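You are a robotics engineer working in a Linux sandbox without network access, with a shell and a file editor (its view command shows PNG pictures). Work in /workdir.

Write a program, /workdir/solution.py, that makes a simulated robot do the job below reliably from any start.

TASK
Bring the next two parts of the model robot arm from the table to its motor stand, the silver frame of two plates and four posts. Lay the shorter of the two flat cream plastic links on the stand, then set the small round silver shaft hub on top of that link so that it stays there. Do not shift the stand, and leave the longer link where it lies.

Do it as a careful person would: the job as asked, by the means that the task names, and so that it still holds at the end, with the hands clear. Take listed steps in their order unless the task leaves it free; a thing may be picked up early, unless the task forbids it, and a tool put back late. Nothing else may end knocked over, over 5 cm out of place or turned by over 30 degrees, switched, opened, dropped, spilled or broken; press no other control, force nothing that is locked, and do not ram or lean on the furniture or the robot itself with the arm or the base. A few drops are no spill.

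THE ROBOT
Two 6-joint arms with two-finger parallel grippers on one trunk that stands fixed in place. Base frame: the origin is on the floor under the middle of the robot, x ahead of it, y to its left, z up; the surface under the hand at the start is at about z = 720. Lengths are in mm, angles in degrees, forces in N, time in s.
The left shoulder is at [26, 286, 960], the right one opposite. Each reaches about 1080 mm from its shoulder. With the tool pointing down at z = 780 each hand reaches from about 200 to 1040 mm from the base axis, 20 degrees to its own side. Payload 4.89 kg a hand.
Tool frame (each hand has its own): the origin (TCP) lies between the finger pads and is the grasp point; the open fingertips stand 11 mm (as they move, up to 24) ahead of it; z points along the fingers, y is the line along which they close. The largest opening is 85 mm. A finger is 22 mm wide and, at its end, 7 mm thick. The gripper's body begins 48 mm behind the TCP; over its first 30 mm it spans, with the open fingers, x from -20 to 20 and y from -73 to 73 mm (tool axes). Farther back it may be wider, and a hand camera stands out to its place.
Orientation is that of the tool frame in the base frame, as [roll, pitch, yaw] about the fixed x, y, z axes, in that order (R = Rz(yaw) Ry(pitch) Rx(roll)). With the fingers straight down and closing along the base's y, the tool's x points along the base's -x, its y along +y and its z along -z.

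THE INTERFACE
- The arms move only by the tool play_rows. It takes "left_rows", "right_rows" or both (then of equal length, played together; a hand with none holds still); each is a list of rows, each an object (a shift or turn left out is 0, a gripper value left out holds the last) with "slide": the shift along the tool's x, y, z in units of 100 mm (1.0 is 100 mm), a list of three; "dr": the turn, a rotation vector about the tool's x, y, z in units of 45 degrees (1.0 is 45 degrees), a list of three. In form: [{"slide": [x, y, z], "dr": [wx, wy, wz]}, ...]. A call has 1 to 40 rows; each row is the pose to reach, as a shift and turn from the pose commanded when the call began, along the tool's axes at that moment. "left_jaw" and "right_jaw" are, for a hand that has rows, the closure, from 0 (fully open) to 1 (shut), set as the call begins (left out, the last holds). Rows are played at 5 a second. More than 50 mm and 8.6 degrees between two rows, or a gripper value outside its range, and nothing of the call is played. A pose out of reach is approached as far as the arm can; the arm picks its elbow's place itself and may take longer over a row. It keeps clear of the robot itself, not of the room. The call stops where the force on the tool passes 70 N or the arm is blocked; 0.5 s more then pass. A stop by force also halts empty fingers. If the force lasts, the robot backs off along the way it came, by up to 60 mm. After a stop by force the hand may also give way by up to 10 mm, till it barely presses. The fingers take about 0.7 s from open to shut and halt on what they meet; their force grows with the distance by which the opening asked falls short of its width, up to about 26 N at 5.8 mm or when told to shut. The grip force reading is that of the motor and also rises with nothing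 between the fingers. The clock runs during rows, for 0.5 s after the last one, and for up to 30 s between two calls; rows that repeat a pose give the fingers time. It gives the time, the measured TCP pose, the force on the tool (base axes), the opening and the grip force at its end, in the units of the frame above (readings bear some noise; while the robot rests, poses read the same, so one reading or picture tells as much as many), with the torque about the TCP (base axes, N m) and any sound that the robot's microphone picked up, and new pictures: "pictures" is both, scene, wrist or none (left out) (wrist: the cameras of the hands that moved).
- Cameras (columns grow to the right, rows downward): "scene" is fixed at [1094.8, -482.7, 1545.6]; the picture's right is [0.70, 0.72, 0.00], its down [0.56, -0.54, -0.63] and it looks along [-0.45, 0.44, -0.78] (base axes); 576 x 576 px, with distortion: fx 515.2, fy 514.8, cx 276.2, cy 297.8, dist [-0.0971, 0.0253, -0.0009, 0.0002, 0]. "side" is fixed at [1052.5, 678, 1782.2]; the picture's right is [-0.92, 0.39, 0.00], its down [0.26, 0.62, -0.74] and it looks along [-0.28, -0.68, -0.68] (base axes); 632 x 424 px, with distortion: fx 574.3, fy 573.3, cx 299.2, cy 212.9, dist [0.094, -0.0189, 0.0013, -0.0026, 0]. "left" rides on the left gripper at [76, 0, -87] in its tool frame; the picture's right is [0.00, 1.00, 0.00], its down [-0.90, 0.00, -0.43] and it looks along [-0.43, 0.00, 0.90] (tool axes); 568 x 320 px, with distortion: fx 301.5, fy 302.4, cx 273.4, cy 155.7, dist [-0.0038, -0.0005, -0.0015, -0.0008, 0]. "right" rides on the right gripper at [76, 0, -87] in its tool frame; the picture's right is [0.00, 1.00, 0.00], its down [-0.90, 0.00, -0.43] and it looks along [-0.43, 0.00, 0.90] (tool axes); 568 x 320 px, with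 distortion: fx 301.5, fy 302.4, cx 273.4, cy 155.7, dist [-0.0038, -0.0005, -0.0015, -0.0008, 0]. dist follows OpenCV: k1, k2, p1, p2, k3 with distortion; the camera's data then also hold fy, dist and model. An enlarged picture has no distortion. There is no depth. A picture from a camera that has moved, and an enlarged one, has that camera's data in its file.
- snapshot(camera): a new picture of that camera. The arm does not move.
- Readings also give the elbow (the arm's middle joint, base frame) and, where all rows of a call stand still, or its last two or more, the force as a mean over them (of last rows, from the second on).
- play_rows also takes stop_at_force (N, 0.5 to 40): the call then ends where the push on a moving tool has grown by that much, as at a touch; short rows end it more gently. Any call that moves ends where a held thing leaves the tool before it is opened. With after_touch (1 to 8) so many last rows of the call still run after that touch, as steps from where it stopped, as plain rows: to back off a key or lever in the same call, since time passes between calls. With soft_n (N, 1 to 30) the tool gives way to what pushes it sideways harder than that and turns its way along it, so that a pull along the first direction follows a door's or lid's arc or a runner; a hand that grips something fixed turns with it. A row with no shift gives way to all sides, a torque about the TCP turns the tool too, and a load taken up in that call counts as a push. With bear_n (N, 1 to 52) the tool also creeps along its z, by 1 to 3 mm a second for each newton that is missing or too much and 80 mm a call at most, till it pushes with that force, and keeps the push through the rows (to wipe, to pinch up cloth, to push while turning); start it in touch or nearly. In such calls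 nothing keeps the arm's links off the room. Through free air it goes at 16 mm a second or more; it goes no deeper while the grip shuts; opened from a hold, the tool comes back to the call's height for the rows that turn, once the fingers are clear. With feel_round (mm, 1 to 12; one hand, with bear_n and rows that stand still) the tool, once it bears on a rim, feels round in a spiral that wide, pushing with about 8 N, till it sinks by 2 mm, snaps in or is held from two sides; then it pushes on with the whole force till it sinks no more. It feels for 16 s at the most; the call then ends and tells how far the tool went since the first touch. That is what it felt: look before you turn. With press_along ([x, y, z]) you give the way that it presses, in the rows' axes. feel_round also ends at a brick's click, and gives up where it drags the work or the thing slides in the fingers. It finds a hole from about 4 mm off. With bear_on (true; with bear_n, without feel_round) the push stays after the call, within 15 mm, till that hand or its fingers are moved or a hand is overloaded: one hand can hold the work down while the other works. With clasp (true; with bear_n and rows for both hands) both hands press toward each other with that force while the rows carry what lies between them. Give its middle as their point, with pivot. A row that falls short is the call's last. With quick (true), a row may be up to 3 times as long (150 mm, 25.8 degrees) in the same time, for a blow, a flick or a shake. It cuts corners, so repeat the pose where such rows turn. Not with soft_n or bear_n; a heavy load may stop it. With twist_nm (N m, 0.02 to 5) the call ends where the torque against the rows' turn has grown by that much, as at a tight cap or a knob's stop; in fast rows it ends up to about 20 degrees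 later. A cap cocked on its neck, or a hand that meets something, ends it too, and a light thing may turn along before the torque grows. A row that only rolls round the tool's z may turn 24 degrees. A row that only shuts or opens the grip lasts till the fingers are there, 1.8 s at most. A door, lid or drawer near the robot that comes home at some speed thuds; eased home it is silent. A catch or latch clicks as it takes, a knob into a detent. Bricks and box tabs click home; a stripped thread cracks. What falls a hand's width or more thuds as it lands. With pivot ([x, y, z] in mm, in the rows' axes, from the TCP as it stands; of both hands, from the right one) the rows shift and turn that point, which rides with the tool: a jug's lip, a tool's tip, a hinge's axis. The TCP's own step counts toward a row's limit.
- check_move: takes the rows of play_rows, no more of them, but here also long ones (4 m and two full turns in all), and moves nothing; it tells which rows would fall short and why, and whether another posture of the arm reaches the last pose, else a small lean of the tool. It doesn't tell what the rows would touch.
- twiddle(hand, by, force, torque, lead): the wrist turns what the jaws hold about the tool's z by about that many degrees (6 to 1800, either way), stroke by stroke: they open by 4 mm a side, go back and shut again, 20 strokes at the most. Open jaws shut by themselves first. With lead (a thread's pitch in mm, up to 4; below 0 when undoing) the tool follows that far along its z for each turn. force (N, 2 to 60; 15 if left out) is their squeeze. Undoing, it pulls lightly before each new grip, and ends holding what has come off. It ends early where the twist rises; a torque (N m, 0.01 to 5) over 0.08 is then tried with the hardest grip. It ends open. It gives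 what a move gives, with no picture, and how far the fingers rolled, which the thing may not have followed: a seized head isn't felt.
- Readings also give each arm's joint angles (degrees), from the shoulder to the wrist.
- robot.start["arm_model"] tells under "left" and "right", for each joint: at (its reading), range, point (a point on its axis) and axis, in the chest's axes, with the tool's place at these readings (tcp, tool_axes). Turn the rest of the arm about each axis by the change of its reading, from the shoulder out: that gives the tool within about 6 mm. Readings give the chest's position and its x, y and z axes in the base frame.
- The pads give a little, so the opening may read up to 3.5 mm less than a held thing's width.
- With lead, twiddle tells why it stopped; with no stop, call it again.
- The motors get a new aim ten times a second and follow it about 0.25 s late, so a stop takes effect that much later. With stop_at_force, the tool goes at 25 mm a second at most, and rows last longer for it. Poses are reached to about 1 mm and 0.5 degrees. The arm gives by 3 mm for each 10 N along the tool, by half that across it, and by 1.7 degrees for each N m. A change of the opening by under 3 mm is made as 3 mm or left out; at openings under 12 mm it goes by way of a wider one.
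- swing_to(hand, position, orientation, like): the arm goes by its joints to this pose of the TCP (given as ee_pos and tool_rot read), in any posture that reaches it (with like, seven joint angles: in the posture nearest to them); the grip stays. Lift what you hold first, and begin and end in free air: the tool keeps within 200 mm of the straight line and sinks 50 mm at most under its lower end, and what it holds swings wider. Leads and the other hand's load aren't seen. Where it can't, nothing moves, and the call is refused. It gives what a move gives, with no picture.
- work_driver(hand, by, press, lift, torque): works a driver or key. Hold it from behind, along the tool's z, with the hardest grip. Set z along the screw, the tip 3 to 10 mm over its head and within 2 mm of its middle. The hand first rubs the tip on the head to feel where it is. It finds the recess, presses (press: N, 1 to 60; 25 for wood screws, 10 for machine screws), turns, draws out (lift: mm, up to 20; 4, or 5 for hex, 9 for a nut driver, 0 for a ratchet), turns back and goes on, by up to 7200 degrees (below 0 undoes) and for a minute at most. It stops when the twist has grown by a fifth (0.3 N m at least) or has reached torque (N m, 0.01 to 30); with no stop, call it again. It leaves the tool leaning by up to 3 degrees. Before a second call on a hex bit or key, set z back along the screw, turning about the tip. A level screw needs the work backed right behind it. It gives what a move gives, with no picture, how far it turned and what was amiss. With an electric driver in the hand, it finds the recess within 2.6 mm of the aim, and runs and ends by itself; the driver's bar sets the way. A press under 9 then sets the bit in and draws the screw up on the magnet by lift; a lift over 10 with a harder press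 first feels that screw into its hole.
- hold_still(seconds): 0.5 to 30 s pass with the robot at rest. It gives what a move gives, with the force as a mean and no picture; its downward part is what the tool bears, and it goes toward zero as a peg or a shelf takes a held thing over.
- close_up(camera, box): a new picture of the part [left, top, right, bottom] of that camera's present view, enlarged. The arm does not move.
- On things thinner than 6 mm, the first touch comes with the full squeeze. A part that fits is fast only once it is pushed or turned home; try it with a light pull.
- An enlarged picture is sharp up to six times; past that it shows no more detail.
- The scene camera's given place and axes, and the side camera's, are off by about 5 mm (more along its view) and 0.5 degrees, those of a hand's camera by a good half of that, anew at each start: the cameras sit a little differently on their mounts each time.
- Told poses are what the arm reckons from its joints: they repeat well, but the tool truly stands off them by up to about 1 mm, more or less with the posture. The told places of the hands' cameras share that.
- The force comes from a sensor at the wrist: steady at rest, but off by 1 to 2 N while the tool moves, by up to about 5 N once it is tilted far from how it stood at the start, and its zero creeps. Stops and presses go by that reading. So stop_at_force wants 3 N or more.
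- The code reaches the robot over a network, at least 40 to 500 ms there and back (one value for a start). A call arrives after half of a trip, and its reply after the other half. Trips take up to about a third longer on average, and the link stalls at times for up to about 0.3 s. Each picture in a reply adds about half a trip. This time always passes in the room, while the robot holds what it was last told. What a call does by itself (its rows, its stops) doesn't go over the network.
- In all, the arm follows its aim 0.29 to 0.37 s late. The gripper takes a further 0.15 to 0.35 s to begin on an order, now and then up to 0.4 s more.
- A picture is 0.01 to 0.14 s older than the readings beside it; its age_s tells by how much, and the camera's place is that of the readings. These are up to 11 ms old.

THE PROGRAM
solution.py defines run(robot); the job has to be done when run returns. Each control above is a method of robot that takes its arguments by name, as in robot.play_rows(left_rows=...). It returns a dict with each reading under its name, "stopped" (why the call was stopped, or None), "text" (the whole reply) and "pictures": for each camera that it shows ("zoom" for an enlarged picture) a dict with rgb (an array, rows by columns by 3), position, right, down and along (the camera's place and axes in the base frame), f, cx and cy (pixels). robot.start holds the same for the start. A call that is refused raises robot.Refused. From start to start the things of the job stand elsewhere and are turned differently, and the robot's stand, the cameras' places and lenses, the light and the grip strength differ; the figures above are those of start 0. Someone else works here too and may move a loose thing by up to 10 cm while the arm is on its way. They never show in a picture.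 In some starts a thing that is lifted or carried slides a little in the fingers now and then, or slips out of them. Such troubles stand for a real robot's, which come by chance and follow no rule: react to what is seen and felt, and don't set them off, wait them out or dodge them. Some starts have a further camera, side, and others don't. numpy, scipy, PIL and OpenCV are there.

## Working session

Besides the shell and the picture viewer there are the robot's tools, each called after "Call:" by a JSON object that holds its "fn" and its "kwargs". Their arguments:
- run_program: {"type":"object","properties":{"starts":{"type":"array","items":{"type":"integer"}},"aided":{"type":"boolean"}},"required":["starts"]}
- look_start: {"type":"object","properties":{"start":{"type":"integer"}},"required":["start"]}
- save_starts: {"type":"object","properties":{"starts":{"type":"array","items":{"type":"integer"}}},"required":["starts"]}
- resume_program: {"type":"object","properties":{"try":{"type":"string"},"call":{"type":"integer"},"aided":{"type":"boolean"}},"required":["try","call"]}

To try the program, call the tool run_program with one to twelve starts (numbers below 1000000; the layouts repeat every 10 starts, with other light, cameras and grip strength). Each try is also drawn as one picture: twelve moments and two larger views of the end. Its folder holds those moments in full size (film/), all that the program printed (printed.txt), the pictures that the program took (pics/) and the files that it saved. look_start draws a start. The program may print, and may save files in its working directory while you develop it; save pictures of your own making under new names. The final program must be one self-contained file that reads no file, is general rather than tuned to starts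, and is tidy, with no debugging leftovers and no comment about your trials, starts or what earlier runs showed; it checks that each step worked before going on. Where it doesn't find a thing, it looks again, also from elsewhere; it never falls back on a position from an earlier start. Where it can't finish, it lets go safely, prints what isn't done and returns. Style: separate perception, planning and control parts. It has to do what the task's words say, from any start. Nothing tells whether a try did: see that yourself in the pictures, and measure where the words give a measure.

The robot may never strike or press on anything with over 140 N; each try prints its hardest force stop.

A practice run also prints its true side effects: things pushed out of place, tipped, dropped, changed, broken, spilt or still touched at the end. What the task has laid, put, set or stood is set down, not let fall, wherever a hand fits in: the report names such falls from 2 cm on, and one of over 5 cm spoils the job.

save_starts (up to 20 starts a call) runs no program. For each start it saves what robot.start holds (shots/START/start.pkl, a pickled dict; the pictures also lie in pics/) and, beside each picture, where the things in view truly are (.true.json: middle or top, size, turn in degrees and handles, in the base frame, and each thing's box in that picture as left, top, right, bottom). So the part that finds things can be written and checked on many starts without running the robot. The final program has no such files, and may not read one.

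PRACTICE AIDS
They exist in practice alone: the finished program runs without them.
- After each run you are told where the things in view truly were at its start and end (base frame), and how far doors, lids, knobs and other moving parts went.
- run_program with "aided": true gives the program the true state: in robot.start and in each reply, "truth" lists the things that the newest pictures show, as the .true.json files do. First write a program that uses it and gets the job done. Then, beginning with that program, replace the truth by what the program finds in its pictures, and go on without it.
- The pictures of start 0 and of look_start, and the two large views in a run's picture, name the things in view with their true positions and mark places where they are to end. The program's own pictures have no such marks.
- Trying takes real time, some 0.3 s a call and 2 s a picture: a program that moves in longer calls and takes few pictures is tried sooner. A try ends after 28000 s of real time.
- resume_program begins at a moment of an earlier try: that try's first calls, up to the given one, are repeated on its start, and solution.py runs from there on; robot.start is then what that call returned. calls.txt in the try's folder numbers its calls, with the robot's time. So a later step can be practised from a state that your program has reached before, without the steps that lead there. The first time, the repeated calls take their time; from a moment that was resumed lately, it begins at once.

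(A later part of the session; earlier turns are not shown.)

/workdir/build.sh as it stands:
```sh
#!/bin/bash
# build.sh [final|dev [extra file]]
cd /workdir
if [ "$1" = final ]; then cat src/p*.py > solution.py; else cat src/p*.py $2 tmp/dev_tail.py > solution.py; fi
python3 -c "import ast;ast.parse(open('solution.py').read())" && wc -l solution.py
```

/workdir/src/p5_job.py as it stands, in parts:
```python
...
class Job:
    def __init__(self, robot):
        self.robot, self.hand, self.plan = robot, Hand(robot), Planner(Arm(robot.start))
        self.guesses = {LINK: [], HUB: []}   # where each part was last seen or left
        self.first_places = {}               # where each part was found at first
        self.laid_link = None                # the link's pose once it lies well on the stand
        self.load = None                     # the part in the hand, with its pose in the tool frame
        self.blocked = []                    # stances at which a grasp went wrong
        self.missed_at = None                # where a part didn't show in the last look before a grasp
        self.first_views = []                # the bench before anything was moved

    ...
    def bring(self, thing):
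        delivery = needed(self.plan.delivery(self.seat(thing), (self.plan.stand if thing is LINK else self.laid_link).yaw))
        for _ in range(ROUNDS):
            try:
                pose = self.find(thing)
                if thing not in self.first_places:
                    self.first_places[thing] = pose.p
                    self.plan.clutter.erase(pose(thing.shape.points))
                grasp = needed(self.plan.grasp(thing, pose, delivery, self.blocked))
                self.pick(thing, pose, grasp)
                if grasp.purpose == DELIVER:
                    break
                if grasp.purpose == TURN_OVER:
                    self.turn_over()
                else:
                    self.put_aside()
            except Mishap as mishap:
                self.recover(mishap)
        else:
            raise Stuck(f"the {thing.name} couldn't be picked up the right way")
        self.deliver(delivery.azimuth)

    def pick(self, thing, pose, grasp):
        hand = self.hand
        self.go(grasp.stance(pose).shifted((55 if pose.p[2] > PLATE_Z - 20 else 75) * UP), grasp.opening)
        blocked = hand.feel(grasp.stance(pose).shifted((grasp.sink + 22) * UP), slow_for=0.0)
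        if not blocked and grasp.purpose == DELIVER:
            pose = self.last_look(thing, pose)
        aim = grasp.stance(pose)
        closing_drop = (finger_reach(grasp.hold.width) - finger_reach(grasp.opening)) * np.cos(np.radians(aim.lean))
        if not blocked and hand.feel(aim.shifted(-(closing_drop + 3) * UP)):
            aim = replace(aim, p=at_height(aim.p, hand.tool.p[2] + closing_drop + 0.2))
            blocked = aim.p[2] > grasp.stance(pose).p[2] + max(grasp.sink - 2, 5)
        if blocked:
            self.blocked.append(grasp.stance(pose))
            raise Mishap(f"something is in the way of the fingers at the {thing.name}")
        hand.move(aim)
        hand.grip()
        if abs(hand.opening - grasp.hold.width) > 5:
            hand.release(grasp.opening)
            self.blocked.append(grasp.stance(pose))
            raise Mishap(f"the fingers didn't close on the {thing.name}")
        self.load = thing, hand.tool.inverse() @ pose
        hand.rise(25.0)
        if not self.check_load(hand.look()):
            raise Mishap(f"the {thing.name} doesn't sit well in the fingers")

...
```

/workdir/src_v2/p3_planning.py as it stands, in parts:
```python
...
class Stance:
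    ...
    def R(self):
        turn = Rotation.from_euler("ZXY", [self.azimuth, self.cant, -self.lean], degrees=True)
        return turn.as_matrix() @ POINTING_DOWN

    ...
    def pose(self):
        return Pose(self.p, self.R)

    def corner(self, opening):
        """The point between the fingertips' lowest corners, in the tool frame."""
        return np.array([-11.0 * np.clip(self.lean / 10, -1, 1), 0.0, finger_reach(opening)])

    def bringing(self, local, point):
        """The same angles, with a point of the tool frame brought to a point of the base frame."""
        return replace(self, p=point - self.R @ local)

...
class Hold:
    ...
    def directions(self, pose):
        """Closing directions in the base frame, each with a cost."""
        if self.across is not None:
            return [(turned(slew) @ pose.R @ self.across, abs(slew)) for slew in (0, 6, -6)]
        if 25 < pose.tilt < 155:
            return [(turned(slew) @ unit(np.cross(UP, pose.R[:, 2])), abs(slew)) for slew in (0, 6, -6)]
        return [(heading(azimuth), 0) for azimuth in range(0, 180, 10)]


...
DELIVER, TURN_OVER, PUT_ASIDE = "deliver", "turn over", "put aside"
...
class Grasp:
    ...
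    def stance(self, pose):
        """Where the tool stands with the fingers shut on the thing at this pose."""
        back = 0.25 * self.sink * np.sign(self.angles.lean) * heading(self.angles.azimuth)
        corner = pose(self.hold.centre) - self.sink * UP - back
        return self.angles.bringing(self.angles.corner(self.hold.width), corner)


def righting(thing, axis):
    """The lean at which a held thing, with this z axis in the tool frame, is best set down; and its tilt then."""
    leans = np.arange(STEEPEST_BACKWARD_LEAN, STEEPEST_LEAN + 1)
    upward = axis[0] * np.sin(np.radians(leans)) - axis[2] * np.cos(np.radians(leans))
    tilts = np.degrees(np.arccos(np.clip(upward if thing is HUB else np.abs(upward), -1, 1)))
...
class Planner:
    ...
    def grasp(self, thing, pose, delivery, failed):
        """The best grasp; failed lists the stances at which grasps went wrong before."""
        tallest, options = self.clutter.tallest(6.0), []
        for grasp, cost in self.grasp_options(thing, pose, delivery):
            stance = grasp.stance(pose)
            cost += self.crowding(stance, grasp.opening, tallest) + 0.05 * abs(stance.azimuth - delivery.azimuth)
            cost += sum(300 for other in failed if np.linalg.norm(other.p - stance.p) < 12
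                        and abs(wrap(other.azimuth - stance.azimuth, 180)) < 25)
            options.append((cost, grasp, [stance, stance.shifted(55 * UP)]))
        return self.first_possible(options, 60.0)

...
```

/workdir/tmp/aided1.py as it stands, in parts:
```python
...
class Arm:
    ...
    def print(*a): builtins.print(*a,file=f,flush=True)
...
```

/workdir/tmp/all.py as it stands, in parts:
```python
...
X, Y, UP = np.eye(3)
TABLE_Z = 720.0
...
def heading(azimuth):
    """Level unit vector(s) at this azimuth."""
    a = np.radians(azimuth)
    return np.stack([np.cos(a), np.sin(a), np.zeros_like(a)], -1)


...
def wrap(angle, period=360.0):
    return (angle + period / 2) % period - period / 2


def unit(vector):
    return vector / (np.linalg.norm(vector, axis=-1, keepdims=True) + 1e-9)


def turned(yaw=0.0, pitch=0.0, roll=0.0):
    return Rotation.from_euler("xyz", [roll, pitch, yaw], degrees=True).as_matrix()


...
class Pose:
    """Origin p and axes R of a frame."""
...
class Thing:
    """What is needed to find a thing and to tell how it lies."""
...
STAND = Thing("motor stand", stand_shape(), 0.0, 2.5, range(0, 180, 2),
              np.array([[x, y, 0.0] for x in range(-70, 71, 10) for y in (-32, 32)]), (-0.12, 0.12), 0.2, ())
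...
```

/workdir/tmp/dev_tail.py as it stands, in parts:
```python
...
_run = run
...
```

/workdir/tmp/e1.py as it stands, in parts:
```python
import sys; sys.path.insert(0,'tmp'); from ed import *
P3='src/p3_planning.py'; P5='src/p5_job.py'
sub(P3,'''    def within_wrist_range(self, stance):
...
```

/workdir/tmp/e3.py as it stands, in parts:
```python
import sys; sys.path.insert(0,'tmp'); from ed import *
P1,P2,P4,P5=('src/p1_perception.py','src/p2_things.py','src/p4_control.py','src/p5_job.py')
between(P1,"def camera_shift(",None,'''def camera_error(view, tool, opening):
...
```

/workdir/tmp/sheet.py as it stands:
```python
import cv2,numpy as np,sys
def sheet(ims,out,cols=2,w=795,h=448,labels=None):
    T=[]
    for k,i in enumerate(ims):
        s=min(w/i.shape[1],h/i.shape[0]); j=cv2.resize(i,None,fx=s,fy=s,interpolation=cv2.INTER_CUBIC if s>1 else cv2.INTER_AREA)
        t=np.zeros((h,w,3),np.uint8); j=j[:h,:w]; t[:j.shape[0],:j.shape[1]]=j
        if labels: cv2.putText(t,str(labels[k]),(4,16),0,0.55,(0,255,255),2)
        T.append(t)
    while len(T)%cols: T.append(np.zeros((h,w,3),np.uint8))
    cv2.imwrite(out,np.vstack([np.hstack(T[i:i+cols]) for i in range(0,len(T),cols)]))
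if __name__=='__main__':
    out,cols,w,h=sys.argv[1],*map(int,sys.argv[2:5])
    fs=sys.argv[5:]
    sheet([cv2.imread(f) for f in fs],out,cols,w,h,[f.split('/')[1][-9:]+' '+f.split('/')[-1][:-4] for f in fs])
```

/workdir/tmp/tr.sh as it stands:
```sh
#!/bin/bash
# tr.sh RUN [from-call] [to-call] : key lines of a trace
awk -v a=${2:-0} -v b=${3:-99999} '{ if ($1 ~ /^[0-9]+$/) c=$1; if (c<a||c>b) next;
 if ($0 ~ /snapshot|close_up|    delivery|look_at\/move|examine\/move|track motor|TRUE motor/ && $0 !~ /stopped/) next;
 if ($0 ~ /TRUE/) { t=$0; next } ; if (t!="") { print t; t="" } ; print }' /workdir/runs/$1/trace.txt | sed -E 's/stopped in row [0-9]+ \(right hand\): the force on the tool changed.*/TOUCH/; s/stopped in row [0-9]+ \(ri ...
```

Call:
{"fn": "run_program", "kwargs": {"starts": [33,35,37,38], "aided": true}}

```text
start 33: the program ran to its end; ended at 698 s after 365 calls; force stops 0; side effects: none; picture: runs/013_start33/film.png
truly, at the start (base frame, mm): short link middle [457.0, -64.0, 728.0], turned 107.0 degrees; motor stand middle [947.0, -146.0, 799.0], turned -98.0 degrees; shaft hub middle [459.0, 134.0, 726.0], turned 92.0 degrees; printed wheel middle [722.0, -252.0, 760.0], turned to 0.0 degrees (shut 0.0, open 360.0); wire connector middle [930.0, -230.0, 881.0], turned -102.0 degrees; test probe middle [704.0, -360.0, 726.0], turned -90.0 degrees; motor test rig middle [722.0, -180.0, 751.0], turned -90.0 degrees; USB plug middle [798.0, -198.0, 752.0], turned -96.0 degrees; direction switch middle [739.0, -125.0, 756.0], turned to -0.0 degrees (shut -25.0, open 25.0); speed knob middle [709.0, -118.0, 752.0], turned to 0.0 degrees (shut 0.0, open 270.0); long link middle [550.0, -421.0, 728.0], turned -90.0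 degrees; USB cable middle [812.0, -329.0, 735.0]; power supply plug middle [725.0, 98.0, 757.0], turned -90.0 degrees; left outlet box switch middle [726.0, 162.0, 750.0], turned to 10.0 degrees (shut -10.0, open 10.0); black meter lead middle [790.0, -160.0, 732.0]; meter dial middle [890.0, -346.0, 755.0], turned to 0.0 degrees (shut 0.0, open 270.0)
truly, at the end (base frame, mm): short link middle [948.0, -140.0, 887.0], turned 80.0 degrees; motor stand middle [947.0, -146.0, 799.0], turned -98.0 degrees; shaft hub middle [943.0, -172.0, 902.0], turned 69.0 degrees; printed wheel middle [722.0, -252.0, 760.0], turned to -0.0 degrees (shut 0.0, open 360.0); speed knob middle [709.0, -118.0, 752.0], turned to 0.3 degrees (shut 0.0, open 270.0); motor test rig middle [722.0, -180.0, 751.0], turned -90.0 degrees; direction switch middle [739.0, -125.0, 756.0], turned to -0.0 degrees (shut -25.0, open 25.0); wire connector middle [930.0, -230.0, 881.0], turned -102.0 degrees; USB plug middle [798.0, -198.0, 752.0], turned -96.0 degrees; test probe middle [704.0, -360.0, 726.0], turned -90.0 degrees; long link middle [550.0, -421.0, 728.0], turned -90.0 degrees; black meter lead middle [790.0, -160.0, 732.0]; USB cable middle [812.0, -329.0, 735.0]; link wire middle [818.0, -139.0, 731.0], turned -96.0 degrees; link wire middle [823.0, -144.0, 731.0], turned -96.0 degrees; link wire middle [827.0, -149.0, 731.0], turned -96.0 degrees
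truly, parts that move: printed wheel turns from 0 (shut) to 360 (open) degrees: 0 at the start, 0 to 0 on the way, -0 at the end; direction switch turns from -25 (shut) to 25 (open) degrees: -0 at the start, -0 to -0 on the way, -0 at the end; speed knob turns from 0 (shut) to 270 (open) degrees: 0 at the start, 0 to 0.3 on the way, 0.3 at the end; left outlet box switch turns from -10 (shut) to 10 (open) degrees: 10 at the start, 10 to 10 on the way, 10 at the end; meter dial turns from 0 (shut) to 270 (open) degrees: 0 at the start, 0 to 0 on the way, 0 at the end; space bar slides from 0 (shut) to 2 (open) mm: -0 at the start, -0 to -0 on the way, -0 at the end; test button slides from 0 (shut) to 2 (open) mm: -0 at the start, -0 to -0 on the way, -0 at the end; voltage trimmer turns from 0 (shut) to 240 (open) degrees: 120 at the start, 120 to 120 on the way, 120 at the end
dropped short link -> [([727.0, -25.0, 728.0], -5.0, 179)]
Trying again: drop.
Trying again: the part slipped out of the fingers.
dropped short link -> [([614.0, -84.0, 728.0], 75.0, 0)]
Trying again: drop.
dropped shaft hub -> [([617.0, 22.0, 730.0], -50.0, 90)]
Trying again: drop.
dropped shaft hub -> [([614.0, -83.0, 726.0], 65.0, 0)]
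Trying again: drop.
Done: the short link lies on the stand and the shaft hub stands on it.

start 35: the program ran to its end; ended at 748 s after 351 calls; force stops 0; side effects: hub was dropped, not set down; picture: runs/013_start35/film.png
truly, at the start (base frame, mm): short link middle [601.0, -144.0, 728.0], turned -127.0 degrees; motor stand middle [1047.0, -146.0, 799.0], turned -98.0 degrees; shaft hub middle [707.0, -13.0, 726.0], turned -149.0 degrees; long link middle [650.0, -421.0, 728.0], turned -90.0 degrees; left outlet box switch middle [826.0, 162.0, 750.0], turned to 10.0 degrees (shut -10.0, open 10.0); printed wheel middle [822.0, -252.0, 760.0], turned to 0.0 degrees (shut 0.0, open 360.0); power supply plug middle [825.0, 98.0, 757.0], turned -90.0 degrees; power supply cord middle [799.0, 53.0, 735.0]; speed knob middle [809.0, -118.0, 752.0], turned to 0.0 degrees (shut 0.0, open 270.0); motor test rig middle [822.0, -180.0, 751.0], turned -90.0 degrees; test probe middle [804.0, -360.0, 726.0], turned -90.0 degrees; direction switch middle [839.0, -125.0, 756.0], turned to -0.0 degrees (shut -25.0, open 25.0); USB plug middle [898.0, -198.0, 752.0], turned -96.0 degrees; black meter lead middle [890.0, -160.0, 732.0]; USB cable middle [912.0, -329.0, 735.0]
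truly, at the end (base frame, mm): short link middle [1044.0, -150.0, 887.0], turned -126.0 degrees; motor stand middle [1047.0, -146.0, 799.0], turned -98.0 degrees; shaft hub middle [812.0, -75.0, 730.0], turned -174.0 degrees; printed wheel middle [822.0, -252.0, 760.0], turned to 0.0 degrees (shut 0.0, open 360.0); long link middle [650.0, -421.0, 728.0], turned -90.0 degrees; speed knob middle [809.0, -118.0, 752.0], turned to 0.0 degrees (shut 0.0, open 270.0); motor test rig middle [822.0, -180.0, 751.0], turned -90.0 degrees; direction switch middle [839.0, -125.0, 756.0], turned to -0.0 degrees (shut -25.0, open 25.0); test probe middle [804.0, -360.0, 726.0], turned -90.0 degrees
truly, parts that move: left outlet box switch turns from -10 (shut) to 10 (open) degrees: 10 at the start, 10 to 10 on the way, 10 at the end; printed wheel turns from 0 (shut) to 360 (open) degrees: 0 at the start, 0 to 0 on the way, 0 at the end; speed knob turns from 0 (shut) to 270 (open) degrees: 0 at the start, 0 to 0 on the way, 0 at the end; direction switch turns from -25 (shut) to 25 (open) degrees: -0 at the start, -0 to -0 on the way, -0 at the end; meter dial turns from 0 (shut) to 270 (open) degrees: 0 at the start, 0 to 0 on the way, 0 at the end; test button slides from 0 (shut) to 2 (open) mm: -0 at the start, -0 to -0 on the way, -0 at the end; voltage trimmer turns from 0 (shut) to 240 (open) degrees: 120 at the start, 120 to 120 on the way, 120 at the end; tweezers leg turns from 0 (shut) to 4 (open) degrees: -0 at the start, -0 to -0 on the way, -0 at the end
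Trying again: the part slipped out of the fingers.
Trying again: the part slipped out of the fingers.
dropped shaft hub -> [([707.0, -11.0, 726.0], -155.0, 0)]
Trying again: drop.
dropped shaft hub -> [([812.0, -76.0, 731.0], -174.0, 35)]
Trying again: drop.
Trying again: something is in the way of the fingers at the shaft hub.
Trying again: something is in the way of the fingers at the shaft hub.
Trying again: something is in the way of the fingers at the shaft hub.
Trying again: something is in the way of the fingers at the shaft hub.
Trying again: something is in the way of the fingers at the shaft hub.
Trying again: something is in the way of the fingers at the shaft hub.
Trying again: something is in the way of the fingers at the shaft hub.
Trying again: something is in the way of the fingers at the shaft hub.
Not done, the shaft hub isn't on the link: the shaft hub couldn't be picked up the right way.

start 37: the program ran to its end; ended at 715 s after 279 calls; force stops 0; side effects: hub was dropped, not set down; picture: runs/013_start37/film.png
truly, at the start (base frame, mm): short link middle [603.0, -87.0, 728.0], turned 63.0 degrees; motor stand middle [997.0, -146.0, 799.0], turned -98.0 degrees; shaft hub middle [652.0, 26.0, 726.0], turned -79.0 degrees; left outlet box switch middle [776.0, 162.0, 750.0], turned to 10.0 degrees (shut -10.0, open 10.0); power supply plug middle [775.0, 98.0, 757.0], turned -90.0 degrees; power supply cord middle [749.0, 53.0, 735.0]; long link middle [600.0, -421.0, 728.0], turned -90.0 degrees; printed wheel middle [772.0, -252.0, 760.0], turned to 0.0 degrees (shut 0.0, open 360.0); test probe middle [754.0, -360.0, 726.0], turned -90.0 degrees; motor return lead middle [798.0, -16.0, 726.0]; motor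 test rig middle [772.0, -180.0, 751.0], turned -90.0 degrees; USB cable middle [862.0, -329.0, 735.0]; wire connector middle [980.0, -230.0, 881.0], turned -102.0 degrees; USB plug middle [848.0, -198.0, 752.0], turned -96.0 degrees; speed knob middle [759.0, -118.0, 752.0], turned to 0.0 degrees (shut 0.0, open 270.0); direction switch middle [789.0, -125.0, 756.0], turned to -0.0 degrees (shut -25.0, open 25.0)
truly, at the end (base frame, mm): short link middle [1000.0, -141.0, 887.0], turned 65.0 degrees; motor stand middle [997.0, -146.0, 799.0], turned -98.0 degrees; shaft hub middle [766.0, -77.0, 730.0], turned 26.0 degrees; printed wheel middle [772.0, -253.0, 760.0], turned to 0.0 degrees (shut 0.0, open 360.0); speed knob middle [759.0, -120.0, 752.0], turned to 0.0 degrees (shut 0.0, open 270.0); motor test rig middle [772.0, -182.0, 751.0], turned -90.0 degrees; long link middle [600.0, -421.0, 728.0], turned -90.0 degrees; direction switch middle [789.0, -126.0, 756.0], turned to -0.0 degrees (shut -25.0, open 25.0); test probe middle [754.0, -360.0, 726.0], turned -90.0 degrees; USB plug middle [848.0, -198.0, 752.0], turned -96.0 degrees; wire connector middle [980.0, -230.0, 881.0], turned -102.0 degrees; black meter lead middle [840.0, -160.0, 732.0]
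truly, parts that move: left outlet box switch turns from -10 (shut) to 10 (open) degrees: 10 at the start, 10 to 10 on the way, 10 at the end; printed wheel turns from 0 (shut) to 360 (open) degrees: 0 at the start, 0 to 0 on the way, 0 at the end; speed knob turns from 0 (shut) to 270 (open) degrees: 0 at the start, 0 to 0 on the way, 0 at the end; direction switch turns from -25 (shut) to 25 (open) degrees: -0 at the start, -0 to -0 on the way, -0 at the end; meter dial turns from 0 (shut) to 270 (open) degrees: 0 at the start, 0 to 0 on the way, 0 at the end; space bar slides from 0 (shut) to 2 (open) mm: -0 at the start, -0 to -0 on the way, -0 at the end; test button slides from 0 (shut) to 2 (open) mm: -0 at the start, -0 to -0 on the way, -0 at the end; voltage trimmer turns from 0 (shut) to 240 (open) degrees: 120 at the start, 120 to 120 on the way, 120 at the end
dropped short link -> [([624.0, -96.0, 728.0], 76.0, 0)]
Trying again: drop.
dropped short link -> [([625.0, -96.0, 728.0], 65.0, 0)]
Trying again: drop.
dropped shaft hub -> [([766.0, -77.0, 730.0], 27.0, 34)]
Trying again: drop.
Trying again: something is in the way of the fingers at the shaft hub.
Trying again: something is in the way of the fingers at the shaft hub.
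Trying again: something is in the way of the fingers at the shaft hub.
Trying again: something is in the way of the fingers at the shaft hub.
Trying again: something is in the way of the fingers at the shaft hub.
Trying again: something is in the way of the fingers at the shaft hub.
Trying again: something is in the way of the fingers at the shaft hub.
Trying again: something is in the way of the fingers at the shaft hub.
Not done, the shaft hub isn't on the link: the shaft hub couldn't be picked up the right way.

start 38: the program ran to its end; ended at 821 s after 417 calls; force stops 0; side effects: none; picture: runs/013_start38/film.png
truly, at the start (base frame, mm): short link middle [624.0, -209.0, 728.0], turned 52.0 degrees; motor stand middle [997.0, -146.0, 799.0], turned -98.0 degrees; shaft hub middle [517.0, -12.0, 726.0], turned 30.0 degrees; long link middle [600.0, -421.0, 728.0], turned -90.0 degrees; printed wheel middle [772.0, -252.0, 760.0], turned to 0.0 degrees (shut 0.0, open 360.0); test probe middle [754.0, -360.0, 726.0], turned -90.0 degrees; USB cable middle [862.0, -329.0, 735.0]; wire connector middle [980.0, -230.0, 881.0], turned -102.0 degrees; motor test rig middle [772.0, -180.0, 751.0], turned -90.0 degrees; red meter lead middle [840.0, -515.0, 726.0]; USB plug middle [848.0, -198.0, 752.0], turned -96.0 degrees; meter dial middle [940.0, -346.0, 755.0], turned to 0.0 degrees (shut 0.0, open 270.0); direction switch middle [789.0, -125.0, 756.0], turned to -0.0 degrees (shut -25.0, open 25.0); speed knob middle [759.0, -118.0, 752.0], turned to 0.0 degrees (shut 0.0, open 270.0); power supply plug middle [775.0, 98.0, 757.0], turned -90.0 degrees; black meter lead middle [840.0, -160.0, 732.0]
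truly, at the end (base frame, mm): short link middle [999.0, -141.0, 887.0], turned 64.0 degrees; motor stand middle [997.0, -146.0, 799.0], turned -98.0 degrees; shaft hub middle [984.0, -172.0, 902.0], turned -121.0 degrees; printed wheel middle [772.0, -252.0, 760.0], turned to -0.0 degrees (shut 0.0, open 360.0); speed knob middle [759.0, -118.0, 752.0], turned to 0.0 degrees (shut 0.0, open 270.0); motor test rig middle [772.0, -180.0, 751.0], turned -90.0 degrees; long link middle [600.0, -421.0, 728.0], turned -90.0 degrees; direction switch middle [789.0, -125.0, 756.0], turned to 0.0 degrees (shut -25.0, open 25.0); test probe middle [754.0, -360.0, 726.0], turned -90.0 degrees; USB plug middle [848.0, -198.0, 752.0], turned -96.0 degrees; wire connector middle [980.0, -230.0, 881.0], turned -102.0 degrees; black meter lead middle [840.0, -160.0, 732.0]
truly, parts that move: printed wheel turns from 0 (shut) to 360 (open) degrees: 0 at the start, 0 to 0 on the way, -0 at the end; meter dial turns from 0 (shut) to 270 (open) degrees: 0 at the start, 0 to 0 on the way, 0 at the end; direction switch turns from -25 (shut) to 25 (open) degrees: -0 at the start, -0 to -0 on the way, 0 at the end; speed knob turns from 0 (shut) to 270 (open) degrees: 0 at the start, 0 to 0 on the way, 0 at the end; space bar slides from 0 (shut) to 2 (open) mm: -0 at the start, -0 to -0 on the way, -0 at the end; test button slides from 0 (shut) to 2 (open) mm: -0 at the start, -0 to -0 on the way, -0 at the end; left outlet box switch turns from -10 (shut) to 10 (open) degrees: 10 at the start, 10 to 10 on the way, 10 at the end; voltage trimmer turns from 0 (shut) to 240 (open) degrees: 120 at the start, 120 to 120 on the way, 120 at the end
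dropped short link -> [([718.0, -192.0, 742.0], 50.0, 16)]
Trying again: drop.
Trying again: the part slipped out of the fingers.
dropped short link -> [([619.0, -154.0, 728.0], 72.0, 0)]
Trying again: drop.
dropped shaft hub -> [([781.0, 36.0, 726.0], 85.0, 180)]
Trying again: drop.
dropped shaft hub -> [([684.0, -140.0, 726.0], 80.0, 180)]
Trying again: drop.
Done: the short link lies on the stand and the shaft hub stands on it.
```

```bash
cd /workdir && tmp/tr.sh 013_start37 | tail -75 | grep -E "grasp|TOUCH|recognise|TRUE" | cut -c1-140; cat > tmp/t31.py <<'EOF'
exec(open('/workdir/tmp/common.py').read())
ims=[]
for run in ('013_start37','013_start35'):
    L=pickle.load(open(f'runs/{run}/log.pkl','rb'))
    Z=[r for r in L if 'zoom' in r['pictures']][-2:]
    ims.append(np.hstack([r['pictures']['zoom']['rgb'][:,:,::-1] for r in Z])); del L
cv2.imwrite('tmp/a.png',np.vstack(ims))
EOF
python3 tmp/t31.py
```

```text
 recognise hub None
 recognise hub None
 recognise hub None
 recognise hub [767.8 -78.5 725.3] y5 t31.6 s0.68 w0.64
 grasp put aside w19 az330 lean55 cant-0 sink8.0
216 481.7 pick/feel [751.4 -69.3 760.7] 330 55 -0 w 33.2 corner 738.2 TOUCH
 TRUE hub [766, -77, 730] 27.0 33 [718, 743]
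 recognise hub [768.7 -78.9 726. ] y4 t31.1 s0.63 w0.60
 grasp put aside w19 az331 lean25 cant-0 sink8.0
225 514.4 pick/feel [765.2 -76.5 769.1] 331 25 0 w 33.5 corner 743.1 TOUCH
 recognise hub [769. -78.8 726.2] y5 t33.0 s0.62 w0.57
 grasp put aside w19 az334 lean55 cant-0 sink8.2
234 548.0 pick/feel [752.1 -69.4 760.8] 334 55 -0 w 33.5 corner 738.3 TOUCH
 TRUE hub [766, -77, 730] 26.0 32 [718, 743]
 recognise hub [768.9 -78.8 725.8] y3 t29.9 s0.64 w0.60
 grasp put aside w19 az325 lean25 cant-0 sink7.9
243 580.6 pick/feel [765.6 -76.1 767.6] 324 25 -0 w 33.2 corner 741.6 TOUCH
 recognise hub [768.8 -78.8 725.7] y20 t29.9 s0.62 w0.55
 grasp put aside w19 az334 lean55 cant-0 sink7.9
252 613.5 pick/feel [752.9 -70.5 760.9] 334 55 0 w 33.2 corner 738.3 TOUCH
 TRUE hub [766, -77, 730] 26.0 31 [718, 742]
 recognise hub [769. -79.1 725.9] y20 t29.5 s0.62 w0.54
 grasp put aside w19 az321 lean25 cant-0 sink7.8
260 645.1 pick/feel [765.8 -75.7 766.5] 321 25 0 w 33.2 corner 740.5 TOUCH
 recognise hub [768.8 -79. 726.1] y19 t28.5 s0.62 w0.55
 grasp put aside w19 az332 lean55 cant-0 sink7.7
269 678.0 pick/feel [753.2 -70.2 760.9] 332 55 -0 w 33.2 corner 738.4 TOUCH
 recognise hub [768.8 -78.8 725.9] y19 t27.7 s0.63 w0.58
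 grasp put aside w19 az320 lean25 cant-0 sink7.7
277 709.2 pick/feel [765.2 -76.4 766.6] 320 25 0 w 33.2 corner 740.6 TOUCH
```

View /workdir/tmp/a.png

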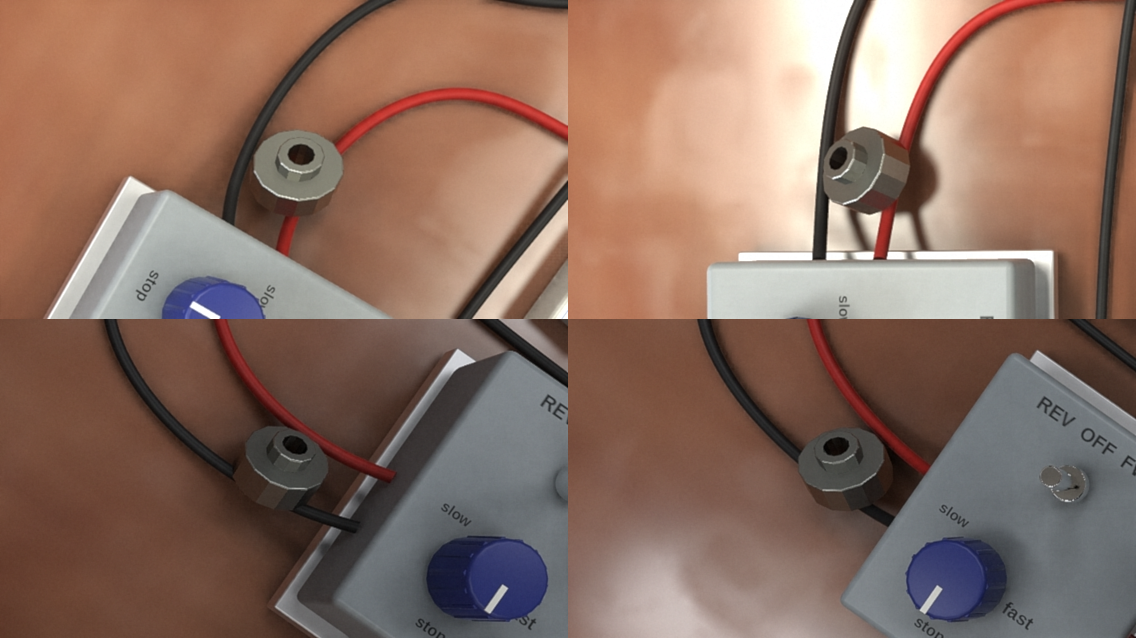

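```bash
cd /workdir && cat > tmp/e5.py <<'EOF'
import sys; sys.path.insert(0,'tmp'); from ed import *
P3,P5='src/p3_planning.py','src/p5_job.py'
sub(P3,'''        if 25 < pose.tilt < 155:
            return [(turned(slew) @ unit(np.cross(UP, pose.R[:, 2])), abs(slew)) for slew in (0, 6, -6)]
        return [(heading(azimuth), 0) for azimuth in range(0, 180, 10)]
''','''        if 15 < pose.tilt < 165:
            level_diameter = unit(np.cross(UP, pose.R[:, 2]))
            return [(turned(slew) @ level_diameter, min(1.5 * abs(slew), 50)) for slew in range(-80, 91, 10)]
        return [(heading(azimuth), 0) for azimuth in range(0, 180, 10)]
''')
sub(P3,'''        """The best grasp; failed lists the stances at which grasps went wrong before."""''','''        """The best grasp; failed lists the grasps that went wrong before, each with its place."""''')
sub(P3,'''            cost += sum(300 for other in failed if np.linalg.norm(other.p - stance.p) < 12
                        and abs(wrap(other.azimuth - stance.azimuth, 180)) < 25)
''','''            cost += sum(100 * grasp.likeness(other) for other, place in failed
                        if np.linalg.norm(place - pose(grasp.hold.centre)) < 12)
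''')
sub(P3,'''        return self.angles.bringing(self.angles.corner(self.hold.width), corner)
''','''        return self.angles.bringing(self.angles.corner(self.hold.width), corner)

    def likeness(self, other):
        """1 where two grasps close along the same line, 1 where they come from the same side, 2 where both."""
        alike = np.abs(np.sum(self.angles.R * other.angles.R, axis=0)) > np.cos(np.radians(25))
        return int(alike[1:].sum())
''')
sub(P5,"self.blocked.append(grasp.stance(pose))","self.failed.append((grasp, pose(grasp.hold.centre)))")
sub(P5,"self.blocked = []                    # stances at which a grasp went wrong","self.failed = []                     # grasps that went wrong, each with its place")
sub(P5,"delivery, self.blocked))","delivery, self.failed))")
sub(P5,"if abs(hand.opening - grasp.hold.width) > 5:","if abs(hand.opening - grasp.hold.width) > (9 if grasp.purpose == PUT_ASIDE else 5):")
EOF
python3 tmp/e5.py; cat > tmp/hint.py <<'EOF'


def test(robot):
    """Practice only: the first guesses come from the truth, to practise rescues after a resume."""
    sight = Thing.sightings
    truth = {t['name']: t for c in ('scene', 'right') for t in robot.snapshot(camera=c).get('truth', [])}
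    def patched(th, views, floor, *a):
        t = truth.get(th.name)
        if floor == TABLE_Z and th is not STAND and t and t['centre'][2] < 850:
            truth.pop(th.name)
            return [Pose(np.array(t['centre'], float) - turned(t['yaw']) @ th.shape.middle, turned(t['yaw']))]
        return sight(th, views, floor, *a)
    Thing.sightings = patched
    try: _run(robot)
    finally: Thing.sightings = sight
EOF
./build.sh dev tmp/hint.py; grep -n -B1 -A1 "RECOVERED from drop" runs/013_start37/trace.txt | tail -4 | cut -c1-120;  grep -n -B1 "RECOVERED from drop" runs/013_start35/trace.txt | tail -2 | cut -c1-120
```

```text
1473 solution.py
--
245-170 349.0 test/recover/move [799.2 -62.4 969.8] 50 -3 2 w 27.9 Fz -0.1 corner 945.6  
246:    recover RECOVERED from drop (0.0s)
247-    delivery az65 lean35 (0.2s)
339-240 485.5 test/recover/move [811.2 -77.7 920.5] 45 17 -14 w 27.3 Fz 0.4 corner 895.1  
340:    recover RECOVERED from drop (0.0s)
```

Call:
{"fn": "resume_program", "kwargs": {"try": "013_start37", "call": 170, "aided": true}}

```text
start 37: the program ran to its end; ended at 398 s after 30 calls; force stops 0; side effects: hub was dropped, not set down; picture: runs/014_start37/film.png
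truly, at the start (base frame, mm): short link middle [603.0, -87.0, 728.0], turned 63.0 degrees; motor stand middle [997.0, -146.0, 799.0], turned -98.0 degrees; shaft hub middle [652.0, 26.0, 726.0], turned -79.0 degrees; left outlet box switch middle [776.0, 162.0, 750.0], turned to 10.0 degrees (shut -10.0, open 10.0); power supply plug middle [775.0, 98.0, 757.0], turned -90.0 degrees; power supply cord middle [749.0, 53.0, 735.0]; long link middle [600.0, -421.0, 728.0], turned -90.0 degrees; printed wheel middle [772.0, -252.0, 760.0], turned to 0.0 degrees (shut 0.0, open 360.0); test probe middle [754.0, -360.0, 726.0], turned -90.0 degrees; motor return lead middle [798.0, -16.0, 726.0]; motor test rig middle [772.0, -180.0, 751.0], turned -90.0 degrees; USB cable middle [862.0, -329.0, 735.0]; wire connector middle [980.0, -230.0, 881.0], turned -102.0 degrees; USB plug middle [848.0, -198.0, 752.0], turned -96.0 degrees; speed knob middle [759.0, -118.0, 752.0], turned to 0.0 degrees (shut 0.0, open 270.0); direction switch middle [789.0, -125.0, 756.0], turned to -0.0 degrees (shut -25.0, open 25.0)
truly, at the end (base frame, mm): short link middle [1000.0, -141.0, 887.0], turned 65.0 degrees; motor stand middle [997.0, -146.0, 799.0], turned -98.0 degrees; shaft hub middle [766.0, -77.0, 730.0], turned 27.0 degrees; wire connector middle [980.0, -230.0, 881.0], turned -102.0 degrees; looped jumper middle [933.0, -143.0, 749.0], turned -96.0 degrees; looped jumper middle [932.0, -110.0, 747.0], turned -96.0 degrees; USB plug middle [848.0, -198.0, 752.0], turned -96.0 degrees; looped jumper middle [925.0, -90.0, 743.0], turned -96.0 degrees; looped jumper middle [929.0, -101.0, 741.0], turned -96.0 degrees; direction switch middle [789.0, -125.0, 756.0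], turned to -0.0 degrees (shut -25.0, open 25.0); test button middle [858.0, -102.0, 735.0], slid to -0.0 (shut 0.0, open 2.0); link wire middle [873.0, -144.0, 731.0], turned -96.0 degrees; link wire middle [868.0, -139.0, 731.0], turned -96.0 degrees; link wire middle [877.0, -149.0, 731.0], turned -96.0 degrees; link wire middle [882.0, -154.0, 731.0], turned -96.0 degrees; breadboard middle [885.0, -135.0, 730.0], turned -96.0 degrees
truly, parts that move: left outlet box switch turns from -10 (shut) to 10 (open) degrees: 10 at the start, 10 to 10 on the way, 10 at the end; printed wheel turns from 0 (shut) to 360 (open) degrees: 0 at the start, 0 to 0 on the way, 0 at the end; speed knob turns from 0 (shut) to 270 (open) degrees: 0 at the start, 0 to 0 on the way, 0 at the end; direction switch turns from -25 (shut) to 25 (open) degrees: -0 at the start, -0 to -0 on the way, -0 at the end; meter dial turns from 0 (shut) to 270 (open) degrees: 0 at the start, 0 to 0 on the way, 0 at the end; space bar slides from 0 (shut) to 2 (open) mm: -0 at the start, -0 to -0 on the way, -0 at the end; test button slides from 0 (shut) to 2 (open) mm: -0 at the start, -0 to -0 on the way, -0 at the end; tweezers leg turns from 0 (shut) to 4 (open) degrees: -0 at the start, -0 to -0 on the way, -0 at the end
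"solution.py", line 1130, in do
    thing = self.next_part()
  File "solution.py", line 1211, in next_part
    link = self.part_on_stand(LINK, view, [PLATE_Z])
  File "solution.py", line 1224, in part_on_stand
    pose = self.examine(thing, guess)
  File "solution.py", line 1187, in examine
    views.append(self.hand.look_closely(middle, thing.shape.size + 28))
                 ~~~~~~~~~~~~~~~~~~~~~~^^^^^^^^^^^^^^^^^^^^^^^^^^^^^^^
  File "solution.py", line 1091, in look_closely
    lens = self.robot.start["pictures"]["right"]
           ~~~~~~~~~~~~~~~~~~~~~~~~~~~~^^^^^^^^^
KeyError: 'right'
```

Call:
{"fn": "resume_program", "kwargs": {"try": "013_start35", "call": 240, "aided": true}}

```text
start 35: the program ran to its end; ended at 522 s after 30 calls; force stops 0; side effects: hub was dropped, not set down; picture: runs/015_start35/film.png
truly, at the start (base frame, mm): short link middle [601.0, -144.0, 728.0], turned -127.0 degrees; motor stand middle [1047.0, -146.0, 799.0], turned -98.0 degrees; shaft hub middle [707.0, -13.0, 726.0], turned -149.0 degrees; long link middle [650.0, -421.0, 728.0], turned -90.0 degrees; left outlet box switch middle [826.0, 162.0, 750.0], turned to 10.0 degrees (shut -10.0, open 10.0); printed wheel middle [822.0, -252.0, 760.0], turned to 0.0 degrees (shut 0.0, open 360.0); power supply plug middle [825.0, 98.0, 757.0], turned -90.0 degrees; power supply cord middle [799.0, 53.0, 735.0]; speed knob middle [809.0, -118.0, 752.0], turned to 0.0 degrees (shut 0.0, open 270.0); motor test rig middle [822.0, -180.0, 751.0], turned -90.0 degrees; test probe middle [804.0, -360.0, 726.0], turned -90.0 degrees; direction switch middle [839.0, -125.0, 756.0], turned to -0.0 degrees (shut -25.0, open 25.0); USB plug middle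 [898.0, -198.0, 752.0], turned -96.0 degrees; black meter lead middle [890.0, -160.0, 732.0]; USB cable middle [912.0, -329.0, 735.0]
truly, at the end (base frame, mm): short link middle [1044.0, -150.0, 887.0], turned -126.0 degrees; motor stand middle [1047.0, -146.0, 799.0], turned -98.0 degrees; shaft hub middle [812.0, -76.0, 731.0], turned -174.0 degrees; wire connector middle [1030.0, -230.0, 881.0], turned -102.0 degrees; looped jumper middle [975.0, -90.0, 743.0], turned -96.0 degrees; looped jumper middle [982.0, -110.0, 747.0], turned -96.0 degrees; looped jumper middle [979.0, -101.0, 741.0], turned -96.0 degrees; looped jumper middle [983.0, -143.0, 749.0], turned -96.0 degrees; test button middle [908.0, -102.0, 735.0], slid to -0.0 (shut 0.0, open 2.0); direction switch middle [839.0, -125.0, 756.0], turned to -0.0 degrees (shut -25.0, open 25.0); link wire middle [918.0, -139.0, 731.0], turned -96.0 degrees; USB plug middle [898.0, -198.0, 752.0], turned -96.0 degrees; link wire middle [923.0, -144.0, 731.0], turned -96.0 degrees; link wire middle [927.0, -149.0, 731.0], turned -96.0 degrees; link wire middle [932.0, -154.0, 731.0], turned -96.0 degrees; breadboard middle [935.0, -135.0, 730.0], turned -96.0 degrees
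truly, parts that move: left outlet box switch turns from -10 (shut) to 10 (open) degrees: 10 at the start, 10 to 10 on the way, 10 at the end; printed wheel turns from 0 (shut) to 360 (open) degrees: 0 at the start, 0 to 0 on the way, 0 at the end; speed knob turns from 0 (shut) to 270 (open) degrees: 0 at the start, 0 to 0 on the way, 0 at the end; direction switch turns from -25 (shut) to 25 (open) degrees: -0 at the start, -0 to -0 on the way, -0 at the end; meter dial turns from 0 (shut) to 270 (open) degrees: 0 at the start, 0 to 0 on the way, 0 at the end; test button slides from 0 (shut) to 2 (open) mm: -0 at the start, -0 to -0 on the way, -0 at the end; space bar slides from 0 (shut) to 2 (open) mm: -0 at the start, -0 to -0 on the way, -0 at the end; laptop lid turns from 0 (shut) to 130 (open) degrees: 112.1 at the start, 112.1 to 112.1 on the way, 112.1 at the end
"solution.py", line 1130, in do
    thing = self.next_part()
  File "solution.py", line 1211, in next_part
    link = self.part_on_stand(LINK, view, [PLATE_Z])
  File "solution.py", line 1224, in part_on_stand
    pose = self.examine(thing, guess)
  File "solution.py", line 1187, in examine
    views.append(self.hand.look_closely(middle, thing.shape.size + 28))
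                 ~~~~~~~~~~~~~~~~~~~~~~^^^^^^^^^^^^^^^^^^^^^^^^^^^^^^^
  File "solution.py", line 1091, in look_closely
    lens = self.robot.start["pictures"]["right"]
           ~~~~~~~~~~~~~~~~~~~~~~~~~~~~^^^^^^^^^
KeyError: 'right'
```

```bash
cd /workdir && sed -i "s/^    sight = Thing.sightings$/    sight = Thing.sightings; robot.start['pictures'].update(robot.snapshot(camera='right')['pictures'])/" tmp/hint.py && ./build.sh dev tmp/hint.py
```

```text
1473 solution.py
```

Call:
{"fn": "resume_program", "kwargs": {"try": "013_start37", "call": 170, "aided": true}}

```text
start 37: the program ran to its end; ended at 558 s after 84 calls; force stops 0; side effects: none; picture: runs/016_start37/film.png
truly, at the start (base frame, mm): short link middle [603.0, -87.0, 728.0], turned 63.0 degrees; motor stand middle [997.0, -146.0, 799.0], turned -98.0 degrees; shaft hub middle [652.0, 26.0, 726.0], turned -79.0 degrees; left outlet box switch middle [776.0, 162.0, 750.0], turned to 10.0 degrees (shut -10.0, open 10.0); power supply plug middle [775.0, 98.0, 757.0], turned -90.0 degrees; power supply cord middle [749.0, 53.0, 735.0]; long link middle [600.0, -421.0, 728.0], turned -90.0 degrees; printed wheel middle [772.0, -252.0, 760.0], turned to 0.0 degrees (shut 0.0, open 360.0); test probe middle [754.0, -360.0, 726.0], turned -90.0 degrees; motor return lead middle [798.0, -16.0, 726.0]; motor test rig middle [772.0, -180.0, 751.0], turned -90.0 degrees; USB cable middle [862.0, -329.0, 735.0]; wire connector middle [980.0, -230.0, 881.0], turned -102.0 degrees; USB plug middle [848.0, -198.0, 752.0], turned -96.0 degrees; speed knob middle [759.0, -118.0, 752.0], turned to 0.0 degrees (shut 0.0, open 270.0); direction switch middle [789.0, -125.0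, 756.0], turned to -0.0 degrees (shut -25.0, open 25.0)
truly, at the end (base frame, mm): short link middle [1000.0, -141.0, 887.0], turned 65.0 degrees; motor stand middle [997.0, -146.0, 799.0], turned -98.0 degrees; shaft hub middle [986.0, -171.0, 902.0], turned -30.0 degrees; printed wheel middle [767.0, -237.0, 760.0], turned to 0.0 degrees (shut 0.0, open 360.0); speed knob middle [729.0, -108.0, 752.0], turned to 0.0 degrees (shut 0.0, open 270.0); motor test rig middle [753.0, -166.0, 751.0], turned -79.0 degrees; direction switch middle [760.0, -109.0, 756.0], turned to -0.0 degrees (shut -25.0, open 25.0); long link middle [600.0, -421.0, 728.0], turned -90.0 degrees; test probe middle [754.0, -360.0, 726.0], turned -90.0 degrees; USB plug middle [848.0, -198.0, 752.0], turned -96.0 degrees; wire connector middle [980.0, -230.0, 881.0], turned -102.0 degrees; black meter lead middle [827.0, -168.0, 731.0]
truly, parts that move: left outlet box switch turns from -10 (shut) to 10 (open) degrees: 10 at the start, 10 to 10 on the way, 10 at the end; printed wheel turns from 0 (shut) to 360 (open) degrees: 0 at the start, 0 to 0 on the way, 0 at the end; speed knob turns from 0 (shut) to 270 (open) degrees: 0 at the start, 0 to 0 on the way, 0 at the end; direction switch turns from -25 (shut) to 25 (open) degrees: -0 at the start, -0.1 to -0 on the way, -0 at the end; test button slides from 0 (shut) to 2 (open) mm: -0 at the start, -0 to -0 on the way, -0 at the end; meter dial turns from 0 (shut) to 270 (open) degrees: 0 at the start, 0 to 0 on the way, 0 at the end; space bar slides from 0 (shut) to 2 (open) mm: -0 at the start, -0 to -0 on the way, -0 at the end; voltage trimmer turns from 0 (shut) to 240 (open) degrees: 120 at the start, 120 to 120 on the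 way, 120 at the end
Done: the short link lies on the stand and the shaft hub stands on it.
```

Call:
{"fn": "resume_program", "kwargs": {"try": "013_start35", "call": 240, "aided": true}}

```text
start 35: the program ran to its end; ended at 673 s after 96 calls; force stops 0; side effects: none; picture: runs/017_start35/film.png
truly, at the start (base frame, mm): short link middle [601.0, -144.0, 728.0], turned -127.0 degrees; motor stand middle [1047.0, -146.0, 799.0], turned -98.0 degrees; shaft hub middle [707.0, -13.0, 726.0], turned -149.0 degrees; long link middle [650.0, -421.0, 728.0], turned -90.0 degrees; left outlet box switch middle [826.0, 162.0, 750.0], turned to 10.0 degrees (shut -10.0, open 10.0); printed wheel middle [822.0, -252.0, 760.0], turned to 0.0 degrees (shut 0.0, open 360.0); power supply plug middle [825.0, 98.0, 757.0], turned -90.0 degrees; power supply cord middle [799.0, 53.0, 735.0]; speed knob middle [809.0, -118.0, 752.0], turned to 0.0 degrees (shut 0.0, open 270.0); motor test rig middle [822.0, -180.0, 751.0], turned -90.0 degrees; test probe middle [804.0, -360.0, 726.0], turned -90.0 degrees; direction switch middle [839.0, -125.0, 756.0], turned to -0.0 degrees (shut -25.0, open 25.0); USB plug middle [898.0, -198.0, 752.0], turned -96.0 degrees; black meter lead middle [890.0, -160.0, 732.0]; USB cable middle [912.0, -329.0, 735.0]
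truly, at the end (base frame, mm): short link middle [1044.0, -150.0, 887.0], turned -125.0 degrees; motor stand middle [1047.0, -146.0, 799.0], turned -98.0 degrees; shaft hub middle [1064.0, -123.0, 902.0], turned -145.0 degrees; printed wheel middle [822.0, -252.0, 760.0], turned to 0.0 degrees (shut 0.0, open 360.0); long link middle [650.0, -421.0, 728.0], turned -90.0 degrees; speed knob middle [809.0, -118.0, 752.0], turned to 0.0 degrees (shut 0.0, open 270.0); motor test rig middle [822.0, -180.0, 751.0], turned -90.0 degrees; direction switch middle [839.0, -125.0, 756.0], turned to -0.0 degrees (shut -25.0, open 25.0); test probe middle [804.0, -360.0, 726.0], turned -90.0 degrees
truly, parts that move: left outlet box switch turns from -10 (shut) to 10 (open) degrees: 10 at the start, 10 to 10 on the way, 10 at the end; printed wheel turns from 0 (shut) to 360 (open) degrees: 0 at the start, 0 to 0 on the way, 0 at the end; speed knob turns from 0 (shut) to 270 (open) degrees: 0 at the start, 0 to 0 on the way, 0 at the end; direction switch turns from -25 (shut) to 25 (open) degrees: -0 at the start, -0 to -0 on the way, -0 at the end; test button slides from 0 (shut) to 2 (open) mm: -0 at the start, -0 to -0 on the way, -0 at the end; meter dial turns from 0 (shut) to 270 (open) degrees: 0 at the start, 0 to 0 on the way, 0 at the end; voltage trimmer turns from 0 (shut) to 240 (open) degrees: 120 at the start, 120 to 120 on the way, 120 at the end; tweezers leg turns from 0 (shut) to 4 (open) degrees: -0 at the start, -0 to -0 on the way, -0 at the end
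Done: the short link lies on the stand and the shaft hub stands on it.
```

```bash
cd /workdir && tmp/tr.sh 016_start37 34 66 | cut -c1-150; python3 - <<'EOF'
exec(open('/workdir/tmp/common.py').read())
L=pickle.load(open('runs/016_start37/log.pkl','rb'))
last=None
for r in L:
    t=[t for t in r.get('truth',[]) if t['name']=='motor test rig']
    if t and (t[0]['centre'],t[0]['yaw'])!=last: last=(t[0]['centre'],t[0]['yaw']); print(r['call'],r['tag'],last,r['right_ft_force'])
P=[r for r in L if 'right' in r['pictures'] and 36<r['call']<60]
print([(r['call'],r['tag']) for r in P])
cv2.imwrite('tmp/a.png',np.hstack([r['pictures']['right']['rgb'][:,:,::-1] for r in P[:3]]))
EOF
```

```text
 recognise link [ 999.8 -141.3 879. ] y65 t0.0 s0.67 w0.61
 sightings hub z896 
 sightings hub z888 
 sightings hub z879 [1010.8 -233.5 879. ] y3 t0.0 s0.38 w0.36; [ 959.1 -226.3 879. ] y9 t0.0 s0.42 w0.33; [981. -58.9 879. ] y3 t0.0 s0.38 w0.30; [103
 recognise hub None
 recognise hub None
 recognise hub [768. -78.6 725.2] y33 t30.9 s0.66 w0.61
 grasp put aside w19 az279 lean55 cant-0 sink8.0
47 469.9 pick/move [763.4 -62. 921.8] 278 55 0 w 33.5 corner 899.3 
48 471.6 pick/move [763.3 -62.1 817.3] 278 55 0 w 33.5 corner 794.8 
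49 474.7 pick/feel [764.5 -62.3 773.8] 279 55 0 w 33.5 corner 751.3 
50 478.1 pick/feel [763.5 -61.9 742.5] 279 55 -0 w 33.5 corner 720.1 TOUCH
51 479.4 pick/move [764.7 -61.7 742.6] 278 55 0 w 33.5 corner 720.1 
52 481.6 pick/grip [764.4 -61.7 743.1] 278 55 0 w 20.8 corner 720.0 
 TRUE hub [766, -77, 731] 28.0 36 [718, 743]
53 483.1 pick/rise/move [764.6 -62.4 767.7] 279 55 0 w 20.8 corner 744.6 
 TRUE hub [766, -77, 755] 28.0 36 [743, 768]
 check_load True [769.2 -77.7 749.8] y33 t30.9
55 487.6 put_aside/move [706.2 -54.2 776.7] 324 34 -0 w 20.8 corner 750.3 
 TRUE hub [714, -61, 760] 65.0 26 [749, 770]
56 489.1 put_aside/set_down/move [705.8 -54.9 756.5] 323 34 -0 w 20.8 corner 730.1 
 TRUE hub [713, -62, 739] 64.0 26 [728, 750]
57 491.8 put_aside/set_down/feel [706. -55.1 746.8] 324 34 0 w 20.8 corner 720.4 TOUCH
 TRUE hub [713, -62, 730] 65.0 27 [719, 741]
58 494.1 put_aside/set_down/release [706.9 -55.2 747.1] 324 34 0 w 36.3 corner 721.7 
 TRUE hub [709, -60, 726] 56.0 0 [720, 732]
59 495.7 set_down/rise/move [706.7 -55. 781.6] 324 34 0 w 36.3 corner 756.2 
 recognise hub [709.5 -60.1 720. ] y74 t0.0 s0.63 w0.54
 grasp deliver w19 az120 lean25 cant-0 sink3.6
64 514.4 pick/move [710.5 -60.5 820.9] 120 25 0 w 40.0 corner 795.6 
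65 517.7 pick/feel [710.4 -61.5 773.1] 120 25 -0 w 40.0 corner 747.8 
 track hub [708.8 -60.2 720. ] y74 t0.0 s0.65 w0.55Traceback (most recent call last):
  File "<stdin>", line 6, in <module>
KeyError: 'right_ft_force'
```

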